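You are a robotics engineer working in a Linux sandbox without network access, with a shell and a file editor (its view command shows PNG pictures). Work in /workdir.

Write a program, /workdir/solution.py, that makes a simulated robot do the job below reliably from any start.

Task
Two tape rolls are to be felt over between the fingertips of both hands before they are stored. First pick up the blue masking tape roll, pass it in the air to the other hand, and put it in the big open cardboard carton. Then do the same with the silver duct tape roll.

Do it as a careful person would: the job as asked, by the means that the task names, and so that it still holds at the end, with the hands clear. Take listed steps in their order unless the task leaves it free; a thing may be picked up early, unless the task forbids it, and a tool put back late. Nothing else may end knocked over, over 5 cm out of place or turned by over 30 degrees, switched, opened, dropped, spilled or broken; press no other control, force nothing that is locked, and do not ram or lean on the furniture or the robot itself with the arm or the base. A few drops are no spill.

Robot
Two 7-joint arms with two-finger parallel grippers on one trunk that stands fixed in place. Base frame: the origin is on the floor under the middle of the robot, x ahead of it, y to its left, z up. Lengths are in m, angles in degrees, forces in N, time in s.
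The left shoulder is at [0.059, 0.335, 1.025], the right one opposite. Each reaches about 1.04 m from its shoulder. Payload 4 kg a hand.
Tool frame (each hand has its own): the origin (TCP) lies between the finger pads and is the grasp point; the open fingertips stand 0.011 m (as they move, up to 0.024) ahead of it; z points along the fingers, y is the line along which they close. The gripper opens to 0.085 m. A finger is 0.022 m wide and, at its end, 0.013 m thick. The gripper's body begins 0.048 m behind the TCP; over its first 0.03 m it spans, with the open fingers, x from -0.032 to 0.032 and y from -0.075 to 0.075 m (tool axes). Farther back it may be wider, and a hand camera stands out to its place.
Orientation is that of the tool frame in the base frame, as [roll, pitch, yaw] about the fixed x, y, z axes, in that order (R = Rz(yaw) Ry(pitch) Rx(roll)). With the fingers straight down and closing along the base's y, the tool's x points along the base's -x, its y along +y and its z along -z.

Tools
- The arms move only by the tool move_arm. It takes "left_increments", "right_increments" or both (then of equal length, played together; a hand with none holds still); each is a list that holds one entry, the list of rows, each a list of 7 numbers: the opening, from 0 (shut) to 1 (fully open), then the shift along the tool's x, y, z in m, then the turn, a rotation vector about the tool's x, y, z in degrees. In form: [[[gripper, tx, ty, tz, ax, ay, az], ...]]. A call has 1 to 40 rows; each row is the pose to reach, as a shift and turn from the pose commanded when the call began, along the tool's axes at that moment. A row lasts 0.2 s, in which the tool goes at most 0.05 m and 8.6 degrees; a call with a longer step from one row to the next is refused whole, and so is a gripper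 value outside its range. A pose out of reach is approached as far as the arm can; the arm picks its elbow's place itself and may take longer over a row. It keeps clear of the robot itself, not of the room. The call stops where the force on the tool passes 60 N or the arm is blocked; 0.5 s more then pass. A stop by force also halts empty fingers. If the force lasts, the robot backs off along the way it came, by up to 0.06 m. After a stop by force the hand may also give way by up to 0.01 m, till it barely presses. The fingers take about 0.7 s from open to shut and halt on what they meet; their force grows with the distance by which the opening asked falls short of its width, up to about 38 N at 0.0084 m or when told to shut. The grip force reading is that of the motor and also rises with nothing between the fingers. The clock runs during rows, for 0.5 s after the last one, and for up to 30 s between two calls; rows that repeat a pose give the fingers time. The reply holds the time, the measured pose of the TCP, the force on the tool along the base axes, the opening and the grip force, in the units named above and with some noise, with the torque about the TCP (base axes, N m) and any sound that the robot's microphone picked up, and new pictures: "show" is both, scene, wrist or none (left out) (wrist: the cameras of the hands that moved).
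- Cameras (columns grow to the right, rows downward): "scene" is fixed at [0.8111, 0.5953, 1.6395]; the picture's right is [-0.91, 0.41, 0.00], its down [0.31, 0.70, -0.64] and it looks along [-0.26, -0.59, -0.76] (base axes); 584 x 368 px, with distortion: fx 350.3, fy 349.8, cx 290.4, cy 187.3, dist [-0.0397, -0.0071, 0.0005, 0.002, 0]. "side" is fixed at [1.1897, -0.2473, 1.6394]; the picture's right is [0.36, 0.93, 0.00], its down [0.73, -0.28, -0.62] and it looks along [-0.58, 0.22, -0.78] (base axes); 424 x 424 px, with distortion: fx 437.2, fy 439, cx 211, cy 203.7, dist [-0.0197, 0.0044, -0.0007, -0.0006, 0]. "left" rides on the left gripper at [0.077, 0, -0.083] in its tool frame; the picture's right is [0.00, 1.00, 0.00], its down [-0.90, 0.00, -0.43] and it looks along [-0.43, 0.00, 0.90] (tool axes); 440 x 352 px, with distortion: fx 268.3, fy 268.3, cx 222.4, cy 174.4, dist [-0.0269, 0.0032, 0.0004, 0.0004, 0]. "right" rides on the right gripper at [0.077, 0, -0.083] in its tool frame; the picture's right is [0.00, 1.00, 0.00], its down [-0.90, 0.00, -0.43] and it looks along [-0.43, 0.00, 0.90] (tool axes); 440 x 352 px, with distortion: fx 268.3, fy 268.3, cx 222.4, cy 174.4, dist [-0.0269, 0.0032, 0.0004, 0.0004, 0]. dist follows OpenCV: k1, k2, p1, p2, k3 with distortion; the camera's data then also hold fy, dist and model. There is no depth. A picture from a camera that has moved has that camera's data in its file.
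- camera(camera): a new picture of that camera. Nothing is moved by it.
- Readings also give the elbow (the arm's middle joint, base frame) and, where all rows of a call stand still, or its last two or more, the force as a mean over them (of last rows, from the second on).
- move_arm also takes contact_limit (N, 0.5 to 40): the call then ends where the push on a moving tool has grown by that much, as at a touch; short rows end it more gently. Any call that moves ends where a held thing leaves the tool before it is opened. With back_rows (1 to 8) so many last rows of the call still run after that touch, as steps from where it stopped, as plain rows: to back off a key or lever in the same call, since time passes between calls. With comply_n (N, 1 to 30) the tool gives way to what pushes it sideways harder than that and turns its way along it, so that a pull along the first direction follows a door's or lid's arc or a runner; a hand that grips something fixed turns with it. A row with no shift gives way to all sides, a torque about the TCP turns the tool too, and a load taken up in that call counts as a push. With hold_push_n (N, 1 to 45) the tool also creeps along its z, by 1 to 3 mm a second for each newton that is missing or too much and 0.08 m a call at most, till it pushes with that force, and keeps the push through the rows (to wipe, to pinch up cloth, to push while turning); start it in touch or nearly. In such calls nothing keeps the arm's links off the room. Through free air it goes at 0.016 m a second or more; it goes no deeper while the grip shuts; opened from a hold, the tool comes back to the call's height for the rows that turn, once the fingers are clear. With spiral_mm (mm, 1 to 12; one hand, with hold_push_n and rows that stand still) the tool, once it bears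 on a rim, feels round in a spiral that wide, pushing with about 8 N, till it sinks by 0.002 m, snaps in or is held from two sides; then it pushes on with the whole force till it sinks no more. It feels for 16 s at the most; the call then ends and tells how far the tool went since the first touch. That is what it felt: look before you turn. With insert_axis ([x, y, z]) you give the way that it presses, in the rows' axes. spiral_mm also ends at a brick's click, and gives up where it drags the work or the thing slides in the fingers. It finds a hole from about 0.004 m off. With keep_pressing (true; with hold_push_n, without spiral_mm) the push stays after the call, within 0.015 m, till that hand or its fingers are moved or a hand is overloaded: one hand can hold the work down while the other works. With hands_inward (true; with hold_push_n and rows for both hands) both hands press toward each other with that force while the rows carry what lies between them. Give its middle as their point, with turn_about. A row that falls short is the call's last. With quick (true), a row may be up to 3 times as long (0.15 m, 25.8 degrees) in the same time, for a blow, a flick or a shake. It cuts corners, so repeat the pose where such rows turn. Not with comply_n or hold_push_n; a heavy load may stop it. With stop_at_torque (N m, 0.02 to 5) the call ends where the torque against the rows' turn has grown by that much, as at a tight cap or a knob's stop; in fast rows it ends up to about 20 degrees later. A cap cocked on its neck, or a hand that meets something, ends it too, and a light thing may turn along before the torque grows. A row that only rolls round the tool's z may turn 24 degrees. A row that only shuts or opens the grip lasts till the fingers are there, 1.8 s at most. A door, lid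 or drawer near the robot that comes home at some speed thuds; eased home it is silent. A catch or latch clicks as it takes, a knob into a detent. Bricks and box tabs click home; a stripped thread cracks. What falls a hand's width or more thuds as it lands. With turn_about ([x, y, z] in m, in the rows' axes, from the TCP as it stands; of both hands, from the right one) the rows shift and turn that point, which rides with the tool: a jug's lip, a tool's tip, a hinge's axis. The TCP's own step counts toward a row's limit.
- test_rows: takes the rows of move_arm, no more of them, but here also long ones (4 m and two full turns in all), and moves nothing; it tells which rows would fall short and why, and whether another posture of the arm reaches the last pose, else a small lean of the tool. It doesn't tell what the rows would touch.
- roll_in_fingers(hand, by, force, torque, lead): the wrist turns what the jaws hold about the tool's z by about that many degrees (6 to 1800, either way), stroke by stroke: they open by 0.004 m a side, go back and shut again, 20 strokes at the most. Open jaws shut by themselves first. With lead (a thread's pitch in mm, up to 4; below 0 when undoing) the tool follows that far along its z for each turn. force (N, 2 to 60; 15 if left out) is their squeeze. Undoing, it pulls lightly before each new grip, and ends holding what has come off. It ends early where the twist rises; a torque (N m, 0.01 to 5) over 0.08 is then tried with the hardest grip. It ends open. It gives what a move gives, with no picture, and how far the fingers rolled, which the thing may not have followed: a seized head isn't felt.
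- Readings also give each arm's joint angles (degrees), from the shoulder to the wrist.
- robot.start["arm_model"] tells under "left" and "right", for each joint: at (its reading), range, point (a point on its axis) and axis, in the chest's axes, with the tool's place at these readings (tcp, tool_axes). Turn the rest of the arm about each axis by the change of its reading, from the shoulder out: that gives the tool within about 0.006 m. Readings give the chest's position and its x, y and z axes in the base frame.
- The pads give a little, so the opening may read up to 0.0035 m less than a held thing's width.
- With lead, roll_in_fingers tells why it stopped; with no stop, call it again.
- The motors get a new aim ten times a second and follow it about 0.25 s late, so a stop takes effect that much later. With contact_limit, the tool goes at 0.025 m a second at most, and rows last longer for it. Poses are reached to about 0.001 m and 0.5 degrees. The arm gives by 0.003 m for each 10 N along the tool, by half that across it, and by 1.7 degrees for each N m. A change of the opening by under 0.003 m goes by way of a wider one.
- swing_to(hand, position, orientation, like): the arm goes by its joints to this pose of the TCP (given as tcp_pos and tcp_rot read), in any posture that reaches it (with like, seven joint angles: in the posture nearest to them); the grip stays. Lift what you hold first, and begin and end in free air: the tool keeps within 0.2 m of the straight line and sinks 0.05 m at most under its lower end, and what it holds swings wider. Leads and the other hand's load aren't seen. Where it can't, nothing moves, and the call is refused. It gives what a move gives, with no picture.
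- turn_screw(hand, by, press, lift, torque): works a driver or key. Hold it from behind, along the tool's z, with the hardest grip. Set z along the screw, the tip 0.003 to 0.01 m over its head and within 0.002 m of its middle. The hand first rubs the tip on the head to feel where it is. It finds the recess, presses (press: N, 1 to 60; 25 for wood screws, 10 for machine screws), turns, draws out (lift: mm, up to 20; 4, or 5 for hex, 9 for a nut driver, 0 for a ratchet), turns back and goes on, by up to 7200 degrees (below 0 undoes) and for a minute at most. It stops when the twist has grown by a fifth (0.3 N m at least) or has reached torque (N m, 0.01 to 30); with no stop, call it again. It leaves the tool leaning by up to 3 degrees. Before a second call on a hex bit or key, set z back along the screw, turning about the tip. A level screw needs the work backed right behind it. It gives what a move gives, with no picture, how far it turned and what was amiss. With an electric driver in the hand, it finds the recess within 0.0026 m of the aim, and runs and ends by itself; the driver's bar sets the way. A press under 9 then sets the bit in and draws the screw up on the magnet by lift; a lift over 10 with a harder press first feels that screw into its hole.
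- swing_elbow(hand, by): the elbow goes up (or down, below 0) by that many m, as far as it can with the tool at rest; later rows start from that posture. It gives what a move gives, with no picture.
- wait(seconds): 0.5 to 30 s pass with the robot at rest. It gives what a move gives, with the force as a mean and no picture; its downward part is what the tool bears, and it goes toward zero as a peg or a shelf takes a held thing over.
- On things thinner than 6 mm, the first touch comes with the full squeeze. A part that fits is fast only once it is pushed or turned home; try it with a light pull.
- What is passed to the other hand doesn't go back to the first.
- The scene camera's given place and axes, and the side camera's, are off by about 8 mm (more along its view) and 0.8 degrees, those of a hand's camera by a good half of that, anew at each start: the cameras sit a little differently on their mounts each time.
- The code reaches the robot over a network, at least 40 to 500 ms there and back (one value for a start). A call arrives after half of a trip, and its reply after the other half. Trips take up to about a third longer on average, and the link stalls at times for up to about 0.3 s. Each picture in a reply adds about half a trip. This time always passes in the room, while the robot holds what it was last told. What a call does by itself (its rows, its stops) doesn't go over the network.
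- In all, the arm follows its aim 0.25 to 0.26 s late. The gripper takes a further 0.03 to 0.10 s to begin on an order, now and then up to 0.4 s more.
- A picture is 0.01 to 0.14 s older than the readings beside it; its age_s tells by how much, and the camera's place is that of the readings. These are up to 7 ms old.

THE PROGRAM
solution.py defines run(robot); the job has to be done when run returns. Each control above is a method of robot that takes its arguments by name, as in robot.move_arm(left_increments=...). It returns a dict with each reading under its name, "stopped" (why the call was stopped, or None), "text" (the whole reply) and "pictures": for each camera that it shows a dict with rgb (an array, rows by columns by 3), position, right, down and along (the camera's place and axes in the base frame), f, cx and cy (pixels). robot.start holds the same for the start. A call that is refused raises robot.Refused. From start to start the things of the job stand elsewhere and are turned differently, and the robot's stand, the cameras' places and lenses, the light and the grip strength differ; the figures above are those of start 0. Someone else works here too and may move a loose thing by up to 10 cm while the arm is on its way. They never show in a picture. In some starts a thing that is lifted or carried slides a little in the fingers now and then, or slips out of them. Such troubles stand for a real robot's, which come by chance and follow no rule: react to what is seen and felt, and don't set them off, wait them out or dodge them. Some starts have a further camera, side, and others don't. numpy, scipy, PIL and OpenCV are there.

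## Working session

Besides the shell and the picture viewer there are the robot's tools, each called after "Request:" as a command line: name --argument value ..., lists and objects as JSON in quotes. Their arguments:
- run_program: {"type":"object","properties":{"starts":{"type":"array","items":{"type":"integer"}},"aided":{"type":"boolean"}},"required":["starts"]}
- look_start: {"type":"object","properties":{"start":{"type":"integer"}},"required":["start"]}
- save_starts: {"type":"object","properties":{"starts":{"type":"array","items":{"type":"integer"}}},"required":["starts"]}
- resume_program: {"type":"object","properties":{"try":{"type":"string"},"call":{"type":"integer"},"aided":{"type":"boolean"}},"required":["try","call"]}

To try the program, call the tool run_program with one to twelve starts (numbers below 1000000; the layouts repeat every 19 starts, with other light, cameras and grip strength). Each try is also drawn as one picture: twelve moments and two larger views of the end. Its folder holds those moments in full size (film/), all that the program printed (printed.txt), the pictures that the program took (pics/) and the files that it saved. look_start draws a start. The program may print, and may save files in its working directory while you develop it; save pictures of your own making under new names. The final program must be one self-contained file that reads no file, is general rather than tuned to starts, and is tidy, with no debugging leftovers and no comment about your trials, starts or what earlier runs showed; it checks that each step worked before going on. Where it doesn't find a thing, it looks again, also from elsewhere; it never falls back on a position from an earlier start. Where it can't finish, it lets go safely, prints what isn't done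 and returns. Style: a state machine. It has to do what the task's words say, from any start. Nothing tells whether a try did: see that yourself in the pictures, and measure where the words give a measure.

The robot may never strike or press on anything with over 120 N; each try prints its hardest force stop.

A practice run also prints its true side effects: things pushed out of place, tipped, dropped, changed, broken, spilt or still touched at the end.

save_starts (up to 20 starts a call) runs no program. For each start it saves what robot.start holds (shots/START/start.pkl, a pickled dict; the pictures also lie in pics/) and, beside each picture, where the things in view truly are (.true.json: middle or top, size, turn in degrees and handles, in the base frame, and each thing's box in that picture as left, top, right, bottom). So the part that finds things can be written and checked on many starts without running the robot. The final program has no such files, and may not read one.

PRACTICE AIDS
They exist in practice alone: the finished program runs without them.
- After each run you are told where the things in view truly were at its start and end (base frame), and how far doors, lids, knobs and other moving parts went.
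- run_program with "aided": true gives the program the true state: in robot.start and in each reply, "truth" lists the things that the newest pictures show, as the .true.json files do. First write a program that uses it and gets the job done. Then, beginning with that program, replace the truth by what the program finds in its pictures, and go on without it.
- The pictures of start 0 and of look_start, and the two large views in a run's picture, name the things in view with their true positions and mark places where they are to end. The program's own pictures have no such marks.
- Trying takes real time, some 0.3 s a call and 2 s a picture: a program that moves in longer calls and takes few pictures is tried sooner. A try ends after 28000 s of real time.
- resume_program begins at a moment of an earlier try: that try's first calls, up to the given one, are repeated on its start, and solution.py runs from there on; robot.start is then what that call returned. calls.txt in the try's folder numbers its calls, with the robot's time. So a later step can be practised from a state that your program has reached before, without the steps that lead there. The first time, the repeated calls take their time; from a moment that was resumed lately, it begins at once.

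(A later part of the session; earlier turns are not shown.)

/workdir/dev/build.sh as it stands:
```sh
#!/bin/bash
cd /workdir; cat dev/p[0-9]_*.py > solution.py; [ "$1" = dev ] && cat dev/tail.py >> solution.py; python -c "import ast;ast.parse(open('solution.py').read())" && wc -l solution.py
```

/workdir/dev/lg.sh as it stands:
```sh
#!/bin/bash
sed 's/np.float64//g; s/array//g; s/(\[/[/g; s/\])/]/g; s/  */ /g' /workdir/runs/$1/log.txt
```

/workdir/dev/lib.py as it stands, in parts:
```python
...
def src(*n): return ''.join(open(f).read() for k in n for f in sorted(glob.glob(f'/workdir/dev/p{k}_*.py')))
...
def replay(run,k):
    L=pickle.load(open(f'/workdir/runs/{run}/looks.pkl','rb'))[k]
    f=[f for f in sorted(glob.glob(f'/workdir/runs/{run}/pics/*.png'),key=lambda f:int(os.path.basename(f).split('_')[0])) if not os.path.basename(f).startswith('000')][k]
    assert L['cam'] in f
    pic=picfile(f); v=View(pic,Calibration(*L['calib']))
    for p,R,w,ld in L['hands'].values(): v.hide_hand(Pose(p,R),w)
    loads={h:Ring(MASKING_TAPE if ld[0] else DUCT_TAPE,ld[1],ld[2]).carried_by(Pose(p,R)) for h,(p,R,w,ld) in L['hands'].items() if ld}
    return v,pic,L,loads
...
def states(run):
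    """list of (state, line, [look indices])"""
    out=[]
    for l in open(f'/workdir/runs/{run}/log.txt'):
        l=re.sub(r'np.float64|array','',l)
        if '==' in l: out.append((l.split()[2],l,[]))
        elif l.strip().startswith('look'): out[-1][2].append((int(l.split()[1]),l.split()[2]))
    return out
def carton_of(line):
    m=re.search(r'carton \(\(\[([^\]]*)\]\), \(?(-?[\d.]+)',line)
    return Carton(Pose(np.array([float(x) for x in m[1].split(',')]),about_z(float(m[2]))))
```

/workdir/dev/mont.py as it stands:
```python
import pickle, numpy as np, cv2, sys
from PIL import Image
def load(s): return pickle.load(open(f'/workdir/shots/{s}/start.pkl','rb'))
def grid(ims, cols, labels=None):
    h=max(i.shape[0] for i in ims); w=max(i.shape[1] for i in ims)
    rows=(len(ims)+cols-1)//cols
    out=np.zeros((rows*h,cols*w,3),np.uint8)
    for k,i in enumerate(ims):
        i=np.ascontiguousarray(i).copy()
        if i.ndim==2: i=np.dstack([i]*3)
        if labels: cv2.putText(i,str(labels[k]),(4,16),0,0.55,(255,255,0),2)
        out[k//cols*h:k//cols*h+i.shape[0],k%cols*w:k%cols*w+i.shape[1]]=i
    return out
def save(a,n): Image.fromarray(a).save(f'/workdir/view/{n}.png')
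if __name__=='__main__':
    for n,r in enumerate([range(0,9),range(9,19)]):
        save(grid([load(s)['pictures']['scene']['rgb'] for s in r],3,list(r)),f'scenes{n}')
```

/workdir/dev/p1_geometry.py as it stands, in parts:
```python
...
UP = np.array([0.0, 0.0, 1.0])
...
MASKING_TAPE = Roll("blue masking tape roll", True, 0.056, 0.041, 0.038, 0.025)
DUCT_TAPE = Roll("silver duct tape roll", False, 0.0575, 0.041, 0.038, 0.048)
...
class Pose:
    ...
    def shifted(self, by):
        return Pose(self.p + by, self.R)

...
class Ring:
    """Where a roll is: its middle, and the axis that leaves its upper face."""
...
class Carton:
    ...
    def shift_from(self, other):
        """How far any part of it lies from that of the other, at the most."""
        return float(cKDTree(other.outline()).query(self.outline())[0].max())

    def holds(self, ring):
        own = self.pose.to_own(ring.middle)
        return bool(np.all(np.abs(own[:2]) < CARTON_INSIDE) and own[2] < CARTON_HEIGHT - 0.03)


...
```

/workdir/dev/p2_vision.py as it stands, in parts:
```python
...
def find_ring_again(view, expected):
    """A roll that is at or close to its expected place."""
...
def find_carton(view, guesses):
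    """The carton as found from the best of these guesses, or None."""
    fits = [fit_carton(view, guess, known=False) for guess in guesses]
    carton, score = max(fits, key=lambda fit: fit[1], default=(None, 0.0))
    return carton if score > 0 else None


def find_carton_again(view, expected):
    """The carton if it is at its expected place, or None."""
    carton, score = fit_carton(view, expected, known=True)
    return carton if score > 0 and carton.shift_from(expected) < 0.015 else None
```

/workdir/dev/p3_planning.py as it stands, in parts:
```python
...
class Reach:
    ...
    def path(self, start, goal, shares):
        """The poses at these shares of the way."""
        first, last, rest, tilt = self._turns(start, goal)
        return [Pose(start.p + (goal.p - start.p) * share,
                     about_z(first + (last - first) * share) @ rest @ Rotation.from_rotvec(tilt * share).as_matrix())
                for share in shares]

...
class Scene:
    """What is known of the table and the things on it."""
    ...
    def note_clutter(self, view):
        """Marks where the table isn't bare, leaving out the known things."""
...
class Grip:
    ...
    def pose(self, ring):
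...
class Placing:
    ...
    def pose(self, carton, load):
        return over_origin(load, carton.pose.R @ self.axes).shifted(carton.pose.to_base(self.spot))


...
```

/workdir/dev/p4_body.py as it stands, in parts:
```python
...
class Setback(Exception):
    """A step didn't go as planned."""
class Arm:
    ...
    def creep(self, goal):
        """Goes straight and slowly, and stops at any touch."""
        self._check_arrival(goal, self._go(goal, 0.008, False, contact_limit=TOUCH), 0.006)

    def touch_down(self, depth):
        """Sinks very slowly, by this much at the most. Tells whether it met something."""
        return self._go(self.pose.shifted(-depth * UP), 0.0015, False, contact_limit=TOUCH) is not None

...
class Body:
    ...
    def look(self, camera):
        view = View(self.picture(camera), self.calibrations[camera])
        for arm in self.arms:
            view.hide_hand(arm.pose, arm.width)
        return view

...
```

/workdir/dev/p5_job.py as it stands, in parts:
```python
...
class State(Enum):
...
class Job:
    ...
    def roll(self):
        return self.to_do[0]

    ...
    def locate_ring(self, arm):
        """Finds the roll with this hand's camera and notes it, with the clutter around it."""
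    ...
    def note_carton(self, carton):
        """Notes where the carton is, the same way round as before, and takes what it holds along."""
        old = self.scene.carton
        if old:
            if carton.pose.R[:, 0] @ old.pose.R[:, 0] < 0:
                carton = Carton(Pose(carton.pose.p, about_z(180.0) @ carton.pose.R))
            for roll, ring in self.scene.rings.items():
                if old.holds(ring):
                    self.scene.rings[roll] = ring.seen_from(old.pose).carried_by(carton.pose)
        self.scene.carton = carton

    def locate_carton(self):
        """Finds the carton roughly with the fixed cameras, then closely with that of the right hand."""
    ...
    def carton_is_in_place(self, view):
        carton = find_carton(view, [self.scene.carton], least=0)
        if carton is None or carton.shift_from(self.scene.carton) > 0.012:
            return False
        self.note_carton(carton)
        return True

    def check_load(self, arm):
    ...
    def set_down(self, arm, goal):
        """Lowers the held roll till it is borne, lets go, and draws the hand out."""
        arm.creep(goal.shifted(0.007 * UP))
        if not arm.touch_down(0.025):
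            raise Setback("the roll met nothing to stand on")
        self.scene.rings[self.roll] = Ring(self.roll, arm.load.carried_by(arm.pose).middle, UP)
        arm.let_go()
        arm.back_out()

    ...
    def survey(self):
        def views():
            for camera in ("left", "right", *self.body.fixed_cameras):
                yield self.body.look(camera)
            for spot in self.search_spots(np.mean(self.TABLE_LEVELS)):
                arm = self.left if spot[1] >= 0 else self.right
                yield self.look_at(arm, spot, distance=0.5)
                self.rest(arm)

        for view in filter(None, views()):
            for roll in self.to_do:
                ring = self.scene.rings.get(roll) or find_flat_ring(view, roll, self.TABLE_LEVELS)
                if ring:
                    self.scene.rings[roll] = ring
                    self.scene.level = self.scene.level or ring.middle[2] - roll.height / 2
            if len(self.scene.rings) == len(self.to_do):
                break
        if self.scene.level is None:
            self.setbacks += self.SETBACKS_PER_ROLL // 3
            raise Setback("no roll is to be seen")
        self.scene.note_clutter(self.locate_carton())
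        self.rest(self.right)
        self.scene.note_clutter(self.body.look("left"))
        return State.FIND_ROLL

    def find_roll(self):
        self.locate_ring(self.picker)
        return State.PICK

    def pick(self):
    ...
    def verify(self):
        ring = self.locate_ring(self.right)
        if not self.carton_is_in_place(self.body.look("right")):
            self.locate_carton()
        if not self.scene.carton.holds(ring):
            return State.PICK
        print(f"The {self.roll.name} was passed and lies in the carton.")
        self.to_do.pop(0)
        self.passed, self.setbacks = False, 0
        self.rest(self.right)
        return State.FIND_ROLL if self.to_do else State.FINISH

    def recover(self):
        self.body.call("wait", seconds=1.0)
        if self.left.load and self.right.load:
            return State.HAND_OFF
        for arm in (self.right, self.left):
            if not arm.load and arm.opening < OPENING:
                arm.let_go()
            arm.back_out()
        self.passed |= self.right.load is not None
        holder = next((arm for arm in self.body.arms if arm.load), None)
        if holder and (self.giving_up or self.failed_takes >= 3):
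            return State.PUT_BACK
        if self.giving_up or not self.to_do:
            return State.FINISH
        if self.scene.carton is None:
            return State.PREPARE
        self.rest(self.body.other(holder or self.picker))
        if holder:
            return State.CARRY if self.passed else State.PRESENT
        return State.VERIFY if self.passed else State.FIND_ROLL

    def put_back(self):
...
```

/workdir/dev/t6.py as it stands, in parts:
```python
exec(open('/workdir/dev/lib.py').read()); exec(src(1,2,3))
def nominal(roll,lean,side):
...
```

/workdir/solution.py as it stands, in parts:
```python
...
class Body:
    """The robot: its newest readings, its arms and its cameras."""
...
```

```bash
cd /workdir; python - <<'E'
f='dev/p5_job.py'; s=open(f).read()
s=s.replace('''        carton = find_carton(view, [self.scene.carton], least=0)
        if carton is None or carton.shift_from(self.scene.carton) > 0.012:
            return False
        self.note_carton(carton)
        return True
''','''        carton = find_carton_again(view, self.scene.carton)
        if carton:
            self.note_carton(carton)
        return carton is not None
''')
s=s.replace('''        """Notes where the carton is, the same way round as before, and takes what it holds along."""''','''        """Notes the carton, the same way round as before and with what it holds, and the level it stands on."""''')
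s=s.replace('''        self.scene.carton = carton

''','''        self.scene.carton, self.scene.level = carton, carton.pose.p[2]

''')
s=s.replace('''        arm.creep(goal.shifted(0.007 * UP))
        if not arm.touch_down(0.025):''','''        arm.creep(goal.shifted(0.014 * UP))
        if not arm.touch_down(0.028):''')
s=s.replace('''        self.locate_ring(self.picker)
        return State.PICK
''','''        ring = self.locate_ring(self.picker)
        return State.VERIFY if self.passed and self.scene.carton.holds(ring) else State.PICK
''')
s=s.replace('''        ring = self.locate_ring(self.right)
        if not self.carton_is_in_place(self.body.look("right")):
            self.locate_carton()
        if not self.scene.carton.holds(ring):
            return State.PICK
''','''        view = self.locate_carton()
        ring = find_ring_again(view, self.scene.rings[self.roll]) or self.locate_ring(self.right)
        self.scene.rings[self.roll] = ring
        if not self.scene.carton.holds(ring):
            raise Setback(f"the {self.roll.name} doesn't lie in the carton")
''')
s=s.replace('''        return State.VERIFY if self.passed else State.FIND_ROLL
''','''        return State.FIND_ROLL
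''')
open(f,'w').write(s)
E
python - <<'E'
import sys; sys.path.insert(0,'/workdir/dev')
from mont import *
ims=[load(s)['pictures']['scene']['rgb'] for s in (2,3,6,9,13,14)]
save(grid(ims,3,(2,3,6,9,13,14)),'a')
E
```

```text
(no output)
```

View /workdir/view/a.png

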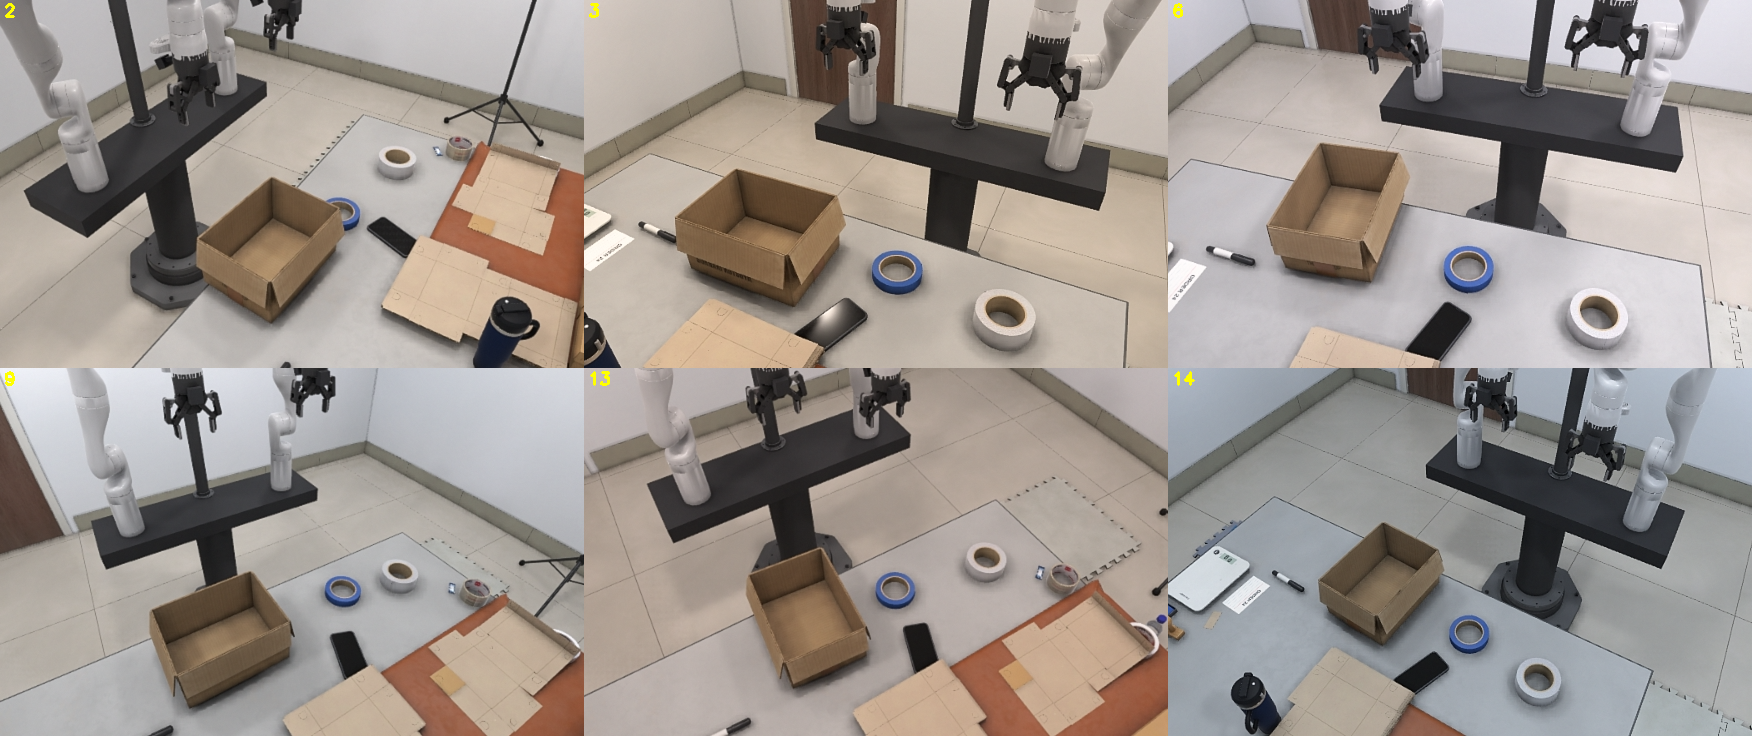

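```bash
cd /workdir; cat > dev/inject.py <<'E'

_rng = {}
_call2 = Body.call
def _dropping(self, tool, **a):
    import inspect
    if 'r' not in _rng:
        _rng['r'] = np.random.default_rng(int(abs(self.robot.start['left_tcp_pos'][0] * 1e4 + self.robot.start['right_tcp_pos'][2] * 1e7)))
        _rng['n'] = {}
    r = _rng['r']
    names = [f.function for f in inspect.stack(0)]
    for arm in self.arms:
        key = arm.name + '_increments'
        if tool == 'move_arm' and arm.load and key in a and len(a[key][0]) > 8 and _rng['n'].get(arm.load.roll, 0) < 2:
            p = 0.7 if 'carry' in names else 0.25 if 'present' in names else 0.1 if 'lower' in names else 0
            if r.random() < p:
                _rng['n'][arm.load.roll] = _rng['n'].get(arm.load.roll, 0) + 1
                rows = a[key][0]; k = int(r.integers(0, len(rows) - 3))
                rows = rows[:k + 4]
                for row in rows[k:]: row[0] = 0.7
                rows += [[0.0] + rows[-1][1:]] * 5
                a[key] = [rows[:40]]
                with open('log.txt', 'a') as o: print('   INJECTED DROP', arm.name, file=o)
    return _call2(self, tool, **a)
Body.call = _dropping
E
dev/build.sh dev; cat dev/inject.py >> solution.py
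```

```text
1500 solution.py
```

Request:
run_program --starts '[35,36,37,38,39,40]' --aided true

```text
start 35: the program ran to its end; ended at 362 s after 157 calls; force stops 0; side effects: none; picture: runs/010_start35/film.png
truly, at the start (base frame, m): masking tape middle [0.678, 0.234, 0.722], turned -48.0 degrees; carton top [0.615, -0.239, 0.716], turned -91.0 degrees; duct tape middle [0.701, 0.418, 0.734], turned -111.0 degrees
truly, at the end (base frame, m): masking tape middle [0.642, -0.175, 0.728], turned -151.0 degrees; carton top [0.615, -0.239, 0.716], turned -91.0 degrees; duct tape middle [0.599, -0.3, 0.74], turned 130.0 degrees; open cardboard box middle [0.612, -0.241, 0.785], turned -91.0 degrees
truly, parts that move: left side wall rear tab turns from 0 (shut) to 60 (open) degrees: -0 at the start, -0 to -0 on the way, -0 at the end; left side wall front tab turns from 0 (shut) to 60 (open) degrees: -0 at the start, -0 to -0 on the way, -0 at the end; left side wall turns from 0 (shut) to 90 (open) degrees: 2.2 at the start, 2.2 to 2.2 on the way, 2.2 at the end; left back corner flap turns from 0 (shut) to 90 (open) degrees: 0.1 at the start, 0.1 to 0.1 on the way, 0.1 at the end; left back corner flap tab turns from 0 (shut) to 60 (open) degrees: -0 at the start, -0 to -0 on the way, -0 at the end; left lid side flap turns from 0 (shut) to 90 (open) degrees: -0 at the start, -0 to -0 on the way, -0 at the end; left front corner flap tab turns from 0 (shut) to 60 (open) degrees: -0 at the start, -0 to -0 on the way, -0 at the end; left front corner flap turns from 0 (shut) to 90 (open) degrees: 1.1 at the start, 1.1 to 1.1 on the way, 1.1 at the end
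PRESENT: the roll slipped out of the left hand
The blue masking tape roll was passed and lies in the carton.
CARRY: the roll slipped out of the right hand
PICK: there is no clear way for the right hand
CARRY: the roll slipped out of the right hand
The silver duct tape roll was passed and lies in the carton.
Done: both rolls were passed from hand to hand and lie in the carton.

start 36: the program ran to its end; ended at 260 s after 130 calls; force stops 0; side effects: none; picture: runs/010_start36/film.png
truly, at the start (base frame, m): masking tape middle [0.677, 0.157, 0.722], turned -98.0 degrees; carton top [0.696, -0.253, 0.716], turned 85.0 degrees; duct tape middle [0.712, 0.347, 0.734], turned 4.0 degrees; open cardboard box middle [0.699, -0.251, 0.785], turned 85.0 degrees
truly, at the end (base frame, m): masking tape middle [0.685, -0.317, 0.728], turned 36.0 degrees; carton top [0.696, -0.253, 0.716], turned 85.0 degrees; duct tape middle [0.727, -0.196, 0.74], turned -104.0 degrees; open cardboard box middle [0.699, -0.251, 0.785], turned 85.0 degrees
truly, parts that move: left side wall front tab turns from 0 (shut) to 60 (open) degrees: -0 at the start, -0 to -0 on the way, -0 at the end; left side wall rear tab turns from 0 (shut) to 60 (open) degrees: -0 at the start, -0 to -0 on the way, -0 at the end; left side wall turns from 0 (shut) to 90 (open) degrees: 2.2 at the start, 2.2 to 2.2 on the way, 2.2 at the end; left front corner flap tab turns from 0 (shut) to 60 (open) degrees: -0 at the start, -0 to -0 on the way, -0 at the end; left front corner flap turns from 0 (shut) to 90 (open) degrees: 1.1 at the start, 1.1 to 1.1 on the way, 1.1 at the end; left front corner flap turns from 0 (shut) to 90 (open) degrees: 3.6 at the start,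 3.6 to 3.6 on the way, 3.6 at the end; left side wall front tab turns from 0 (shut) to 60 (open) degrees: -0 at the start, -0 to -0 on the way, -0 at the end; left front corner flap tab turns from 0 (shut) to 60 (open) degrees: -0 at the start, -0 to -0 on the way, -0 at the end
PRESENT: the roll slipped out of the left hand
PRESENT: the roll slipped out of the left hand
The blue masking tape roll was passed and lies in the carton.
The silver duct tape roll was passed and lies in the carton.
Done: both rolls were passed from hand to hand and lie in the carton.

start 37: the program ran to its end; ended at 213 s after 110 calls; force stops 0; side effects: masking tape on the floor; picture: runs/010_start37/film.png
truly, at the start (base frame, m): masking tape middle [0.714, 0.081, 0.722], turned -62.0 degrees; carton top [0.737, -0.263, 0.716], turned -76.0 degrees; duct tape middle [0.777, 0.322, 0.734], turned 67.0 degrees
truly, at the end (base frame, m): masking tape middle [0.293, 0.042, 0.012], turned -110.0 degrees; carton top [0.737, -0.263, 0.716], turned -76.0 degrees; duct tape middle [0.777, 0.322, 0.734], turned 67.0 degrees
truly, parts that move: left front corner flap tab turns from 0 (shut) to 60 (open) degrees: -0 at the start, -0 to -0 on the way, -0 at the end; left front corner flap turns from 0 (shut) to 90 (open) degrees: 3.6 at the start, 3.6 to 3.6 on the way, 3.6 at the end; left front corner flap turns from 0 (shut) to 90 (open) degrees: 1.1 at the start, 1.1 to 1.1 on the way, 1.1 at the end; left side wall front tab turns from 0 (shut) to 60 (open) degrees: -0 at the start, -0 to -0 on the way, -0 at the end; left side wall turns from 0 (shut) to 90 (open) degrees: 2.2 at the start, 2.2 to 2.2 on the way, 2.2 at the end; left side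 wall front tab turns from 0 (shut) to 60 (open) degrees: -0 at the start, -0 to -0 on the way, -0 at the end; front wall turns from 0 (shut) to 90 (open) degrees: 0 at the start, 0 to 0 on the way, 0 at the end; left front corner flap tab turns from 0 (shut) to 60 (open) degrees: -0 at the start, -0 to -0 on the way, -0 at the end
PICK: the blue masking tape roll isn't seen where it was
CARRY: the roll slipped out of the right hand
FIND_ROLL: the blue masking tape roll is nowhere to be seen
FIND_ROLL: the blue masking tape roll is nowhere to be seen
FIND_ROLL: the blue masking tape roll is nowhere to be seen
Not done: the blue masking tape roll was passed but isn't known to be in the carton.
Not done: the silver duct tape roll is neither passed nor in the carton.

start 38: the program ran to its end; ended at 310 s after 163 calls; force stops 0; side effects: none; picture: runs/010_start38/film.png
truly, at the start (base frame, m): masking tape middle [0.627, 0.144, 0.722], turned 86.0 degrees; carton top [0.664, -0.269, 0.716], turned 83.0 degrees; duct tape middle [0.673, 0.316, 0.734], turned 76.0 degrees; open cardboard box middle [0.667, -0.267, 0.785], turned 83.0 degrees
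truly, at the end (base frame, m): masking tape middle [0.698, -0.207, 0.728], turned -29.0 degrees; carton top [0.664, -0.269, 0.716], turned 83.0 degrees; duct tape middle [0.493, 0.248, 0.734], turned 107.0 degrees; open cardboard box middle [0.667, -0.267, 0.785], turned 83.0 degrees
truly, parts that move: left side wall front tab turns from 0 (shut) to 60 (open) degrees: -0 at the start, -0 to -0 on the way, -0 at the end; left side wall rear tab turns from 0 (shut) to 60 (open) degrees: -0 at the start, -0 to -0 on the way, -0 at the end; left front corner flap tab turns from 0 (shut) to 60 (open) degrees: -0 at the start, -0 to -0 on the way, 0 at the end; left side wall turns from 0 (shut) to 90 (open) degrees: 2.2 at the start, 2.2 to 2.2 on the way, 2.2 at the end; left front corner flap turns from 0 (shut) to 90 (open) degrees: 1.1 at the start, 1.1 to 1.1 on the way, 1.1 at the end; left front corner flap turns from 0 (shut) to 90 (open) degrees: 3.6 at the start, 3.6 to 3.6 on the way, 3.6 at the end; left side wall front tab turns from 0 (shut) to 60 (open) degrees: -0 at the start, -0 to -0 on the way, -0 at the end; left front corner flap tab turns from 0 (shut) to 60 (open) degrees: -0 at the start, -0 to -0 on the way, -0 at the end
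CARRY: the roll slipped out of the right hand
The blue masking tape roll was passed and lies in the carton.
CARRY: the roll slipped out of the right hand
CARRY: the roll slipped out of the right hand
PICK: there is no clear way for the right hand
PICK: there is no clear way for the right hand
PICK: there is no clear way for the right hand
PICK: there is no clear way for the right hand
PICK: there is no clear way for the right hand
PICK: there is no clear way for the right hand
PICK: there is no clear way for the right hand
PICK: there is no clear way for the right hand
PICK: there is no clear way for the right hand
PICK: there is no clear way for the right hand
PICK: there is no clear way for the right hand
Not done: the silver duct tape roll was passed but isn't known to be in the carton.

start 39: the program ran to its end; ended at 239 s after 121 calls; force stops 0; side effects: masking tape on the floor; picture: runs/010_start39/film.png
truly, at the start (base frame, m): masking tape middle [0.748, 0.119, 0.722], turned -30.0 degrees; carton top [0.675, -0.49, 0.716], turned 91.0 degrees; duct tape middle [0.763, 0.349, 0.734], turned -81.0 degrees
truly, at the end (base frame, m): masking tape middle [-1.206, 0.975, 0.056], turned 148.0 degrees; carton top [0.675, -0.49, 0.716], turned 91.0 degrees; duct tape middle [0.763, 0.349, 0.734], turned -81.0 degrees
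truly, parts that move: left side wall front tab turns from 0 (shut) to 60 (open) degrees: -0 at the start, -0 to -0 on the way, -0 at the end; left side wall rear tab turns from 0 (shut) to 60 (open) degrees: -0 at the start, -0 to -0 on the way, -0 at the end; left side wall turns from 0 (shut) to 90 (open) degrees: 2.2 at the start, 2.2 to 2.2 on the way, 2.2 at the end; left front corner flap tab turns from 0 (shut) to 60 (open) degrees: -0 at the start, -0 to -0 on the way, -0 at the end; left front corner flap turns from 0 (shut) to 90 (open) degrees: 1.1 at the start, 1.1 to 1.1 on the way, 1.1 at the end; left front corner flap turns from 0 (shut) to 90 (open) degrees: 3.6 at the start, 3.6 to 3.6 on the way, 3.6 at the end; left back corner flap turns from 0 (shut) to 90 (open) degrees: 0.1 at the start, 0.1 to 0.1 on the way, 0.1 at the end; left back corner flap tab turns from 0 (shut) to 60 (open) degrees: -0 at the start, -0 to -0 on the way, -0 at the end
PRESENT: the roll slipped out of the left hand
CARRY: the roll slipped out of the right hand
FIND_ROLL: the blue masking tape roll is nowhere to be seen
FIND_ROLL: the blue masking tape roll is nowhere to be seen
FIND_ROLL: the blue masking tape roll is nowhere to be seen
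Not done: the blue masking tape roll was passed but isn't known to be in the carton.
Not done: the silver duct tape roll is neither passed nor in the carton.

start 40: the program ran to its end; ended at 382 s after 159 calls; force stops 0; side effects: duct tape on the floor; picture: runs/010_start40/film.png
truly, at the start (base frame, m): masking tape middle [0.741, -0.053, 0.722], turned 82.0 degrees; carton top [0.674, -0.302, 0.716], turned 85.0 degrees; duct tape middle [0.794, 0.24, 0.734], turned 173.0 degrees
truly, at the end (base frame, m): masking tape middle [0.705, -0.238, 0.728], turned 63.0 degrees; carton top [0.674, -0.302, 0.716], turned 85.0 degrees; duct tape middle [0.221, 0.466, 0.058], turned -36.0 degrees
truly, parts that move: left front corner flap tab turns from 0 (shut) to 60 (open) degrees: -0 at the start, -0 to -0 on the way, -0 at the end; left front corner flap turns from 0 (shut) to 90 (open) degrees: 3.6 at the start, 3.6 to 3.6 on the way, 3.6 at the end; left front corner flap turns from 0 (shut) to 90 (open) degrees: 1.1 at the start, 1.1 to 1.1 on the way, 1.1 at the end; left front corner flap tab turns from 0 (shut) to 60 (open) degrees: -0 at the start, -0 to -0 on the way, -0 at the end; left side wall front tab turns from 0 (shut) to 60 (open) degrees: -0 at the start, -0 to -0 on the way, -0 at the end; left side wall front tab turns from 0 (shut) to 60 (open) degrees: -0 at the start, -0 to -0 on the way, -0 at the end; front wall turns from 0 (shut) to 90 (open) degrees: 0 at the start, 0 to 0 on the way, 0 at the end; left side wall turns from 0 (shut) to 90 (open) degrees: 2.2 at the start, 2.2 to 2.2 on the way, 2.2 at the end
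LOWER: the roll has shifted in the fingers
The blue masking tape roll was passed and lies in the carton.
PICK: the silver duct tape roll isn't seen where it was
CARRY: the roll slipped out of the right hand
FIND_ROLL: the silver duct tape roll is nowhere to be seen
FIND_ROLL: the silver duct tape roll is nowhere to be seen
FIND_ROLL: the silver duct tape roll is nowhere to be seen
Not done: the silver duct tape roll was passed but isn't known to be in the carton.
```

```bash
cd /workdir; for s in 35 36 37 38 39 40; do echo "-- $s"; dev/lg.sh 010_start$s | sed 's/ j=\[[^]]*\]//; s/ F=.*//' | awk '/INJECTED/{print "   from", prev; getline; print "   to", $0; w=1} /== pick/{if(w){sub(/.*rings/,""); sub(/carton.*/,""); print "   found", $0; w=0}} /move/{prev=$0}' | cut -c1-150; done; python - <<'E'
import sys; sys.path.insert(0,'/workdir/dev')
from mont import *
import glob
for s in (37,40): print(sorted(glob.glob(f'/workdir/runs/010_start{s}/film/*'))[:14])
E
```

```text
-- 35
   from  t=58.0 move left [0.6402, 0.2075, 0.8324] w=0.0205
   to  t=63.9 move left [0.6019, 0.2095, 0.8301] w=0.0
   found  {'silv': ([0.7006, 0.4195, 0.7329], 1), 'blue': ([0.5413, 0.1543, 0.7211], 5)} 
   from  t=224.0 move left [0.5066, 0.3324, 1.0962] w=0.0471
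   to  t=230.0 move right [0.5819, 0.2252, 0.8895] w=0.0
   found  {'blue': ([ 0.6436, -0.1771, 0.7284], 11), 'silv': ([0.571 , 0.2738, 0.7355], 1)} 
   from  t=278.5 move right [0.6016, 0.2397, 0.9076] w=0.022
   to  t=284.0 move right [0.6092, 0.0172, 0.9416] w=0.0001
   found  {'blue': ([ 0.6436, -0.1771, 0.7284], 11), 'silv': ([0.6227, 0.1128, 0.7352], 0)} 
-- 36
   from  t=48.5 move left [0.6382, 0.1327, 0.8293] w=0.0201
   to  t=53.7 move left [0.6198, 0.1638, 0.8295] w=0.0
   found  {'silv': ([0.7116, 0.3459, 0.7357], 0), 'blue': ([0.631 , 0.1063, 0.7234], 2)} 
   from  t=80.7 move left [0.5919, 0.0826, 0.8302] w=0.0198
   to  t=85.4 move left [0.5886, 0.1033, 0.83] w=0.0
   found  {'silv': ([0.7116, 0.3459, 0.7357], 0), 'blue': ([0.5788, 0.0311, 0.7236], 3)} 
-- 37
   from  t=94.8 move right [0.6482, 0.037, 0.9149] w=0.02
   to  t=99.8 move right [0.6827, -0.0623, 0.9239] w=0.0003
-- 38
   from  t=79.3 move right [0.6706, 0.1218, 0.8861] w=0.0199
   to  t=83.5 move right [0.6774, 0.0046, 0.9052] w=0.0001
   found  {'silv': ([0.6738, 0.3162, 0.7374], 0), 'blue': ([0.7541, 0.1636, 0.7228], 1)} 
   from  t=194.0 move left [0.5128, 0.3357, 1.0951] w=0.0468
   to  t=199.7 move right [0.5883, 0.1688, 0.9253] w=0.0
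   found  {'blue': ([ 0.6979, -0.2101, 0.7319], 4), 'silv': ([0.5203, 0.2164, 0.7351], 6)} 
   from  t=229.6 move right [0.4798, 0.239, 0.8469] w=0.022
   to  t=234.5 move right [0.5021, 0.1761, 0.8993] w=0.0
   found  {'blue': ([ 0.6979, -0.2101, 0.7319], 4), 'silv': ([0.4938, 0.2471, 0.7349], 3)} 
-- 39
   from  t=53.4 move left [0.7094, 0.0925, 0.8307] w=0.02
   to  t=58.7 move left [0.6486, 0.1119, 0.8301] w=0.0
   found  {'silv': ([0.7595, 0.3484, 0.7381], 0), 'blue': ([0.693 , 0.1083, 0.7238], 3)} 
   from  t=118.7 move right [0.6279, 0.1041, 0.8902] w=0.0199
   to  t=121.9 move right [0.6322, 0.0645, 0.8933] w=0.0001
-- 40
   from  t=201.3 move right [0.6294, 0.1592, 0.9401] w=0.0217
   to  t=204.9 move right [0.636, 0.1126, 0.9417] w=0.0
['/workdir/runs/010_start37/film/00_0s.png', '/workdir/runs/010_start37/film/01_17s.png', '/workdir/runs/010_start37/film/02_33s.png', '/workdir/runs/010_start37/film/03_51s.png', '/workdir/runs/010_start37/film/04_69s.png', '/workdir/runs/010_start37/film/05_88s.png', '/workdir/runs/010_start37/film/06_100s.png', '/workdir/runs/010_start37/film/07_114s.png', '/workdir/runs/010_start37/film/08_135s.png', '/workdir/runs/010_start37/film/09_156s.png', '/workdir/runs/010_start37/film/10_183s.png', '/workdir/runs/010_start37/film/11_213s.png']
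['/workdir/runs/010_start40/film/00_0s.png', '/workdir/runs/010_start40/film/01_23s.png', '/workdir/runs/010_start40/film/02_38s.png', '/workdir/runs/010_start40/film/03_61s.png', '/workdir/runs/010_start40/film/04_89s.png', '/workdir/runs/010_start40/film/05_121s.png', '/workdir/runs/010_start40/film/06_136s.png', '/workdir/runs/010_start40/film/07_176s.png', '/workdir/runs/010_start40/film/08_213s.png', '/workdir/runs/010_start40/film/09_272s.png', '/workdir/runs/010_start40/film/10_328s.png', '/workdir/runs/010_start40/film/11_382s.png']
```

```bash
cd /workdir; cat > /tmp/a.py <<'E'
exec(open('dev/lib.py').read()); exec(src(1,2,3))
ims=[];runs=['010_start35','010_start38','009_start20','009_start27','009_start33','009_start30','009_start34','009_start22']
for run in runs:
    S=states(run); sc=Scene(); sc.level=.71; sc.carton=carton_of(S[2][1])
    for k,p in re.findall(r"'(blue|silv)': \(\(\[([^\]]*)\]",S[3][1]):
        r=MASKING_TAPE if k=='blue' else DUCT_TAPE; sc.rings[r]=Ring(r,np.array(eval(p)),UP)
    for n in [k for k,c in S[1][2] if c in('left','right')][-2:]+[S[2][2][-1][0]]:
        v,pic,L,_=replay(run,n); sc.note_clutter(v)
    nx=int(round(.7/.005))+1
    m=sc.cluttered.reshape(nx,-1)[::-1,::-1]
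    im=np.dstack([255-m*200]*3).astype(np.uint8)
    ims.append(np.vstack([cv2.resize(im,(440,193),interpolation=cv2.INTER_AREA),pic['rgb'][:260]]))
save(grid(ims,4,runs),'a')
E
python /tmp/a.py
```

```text
(no output)
```

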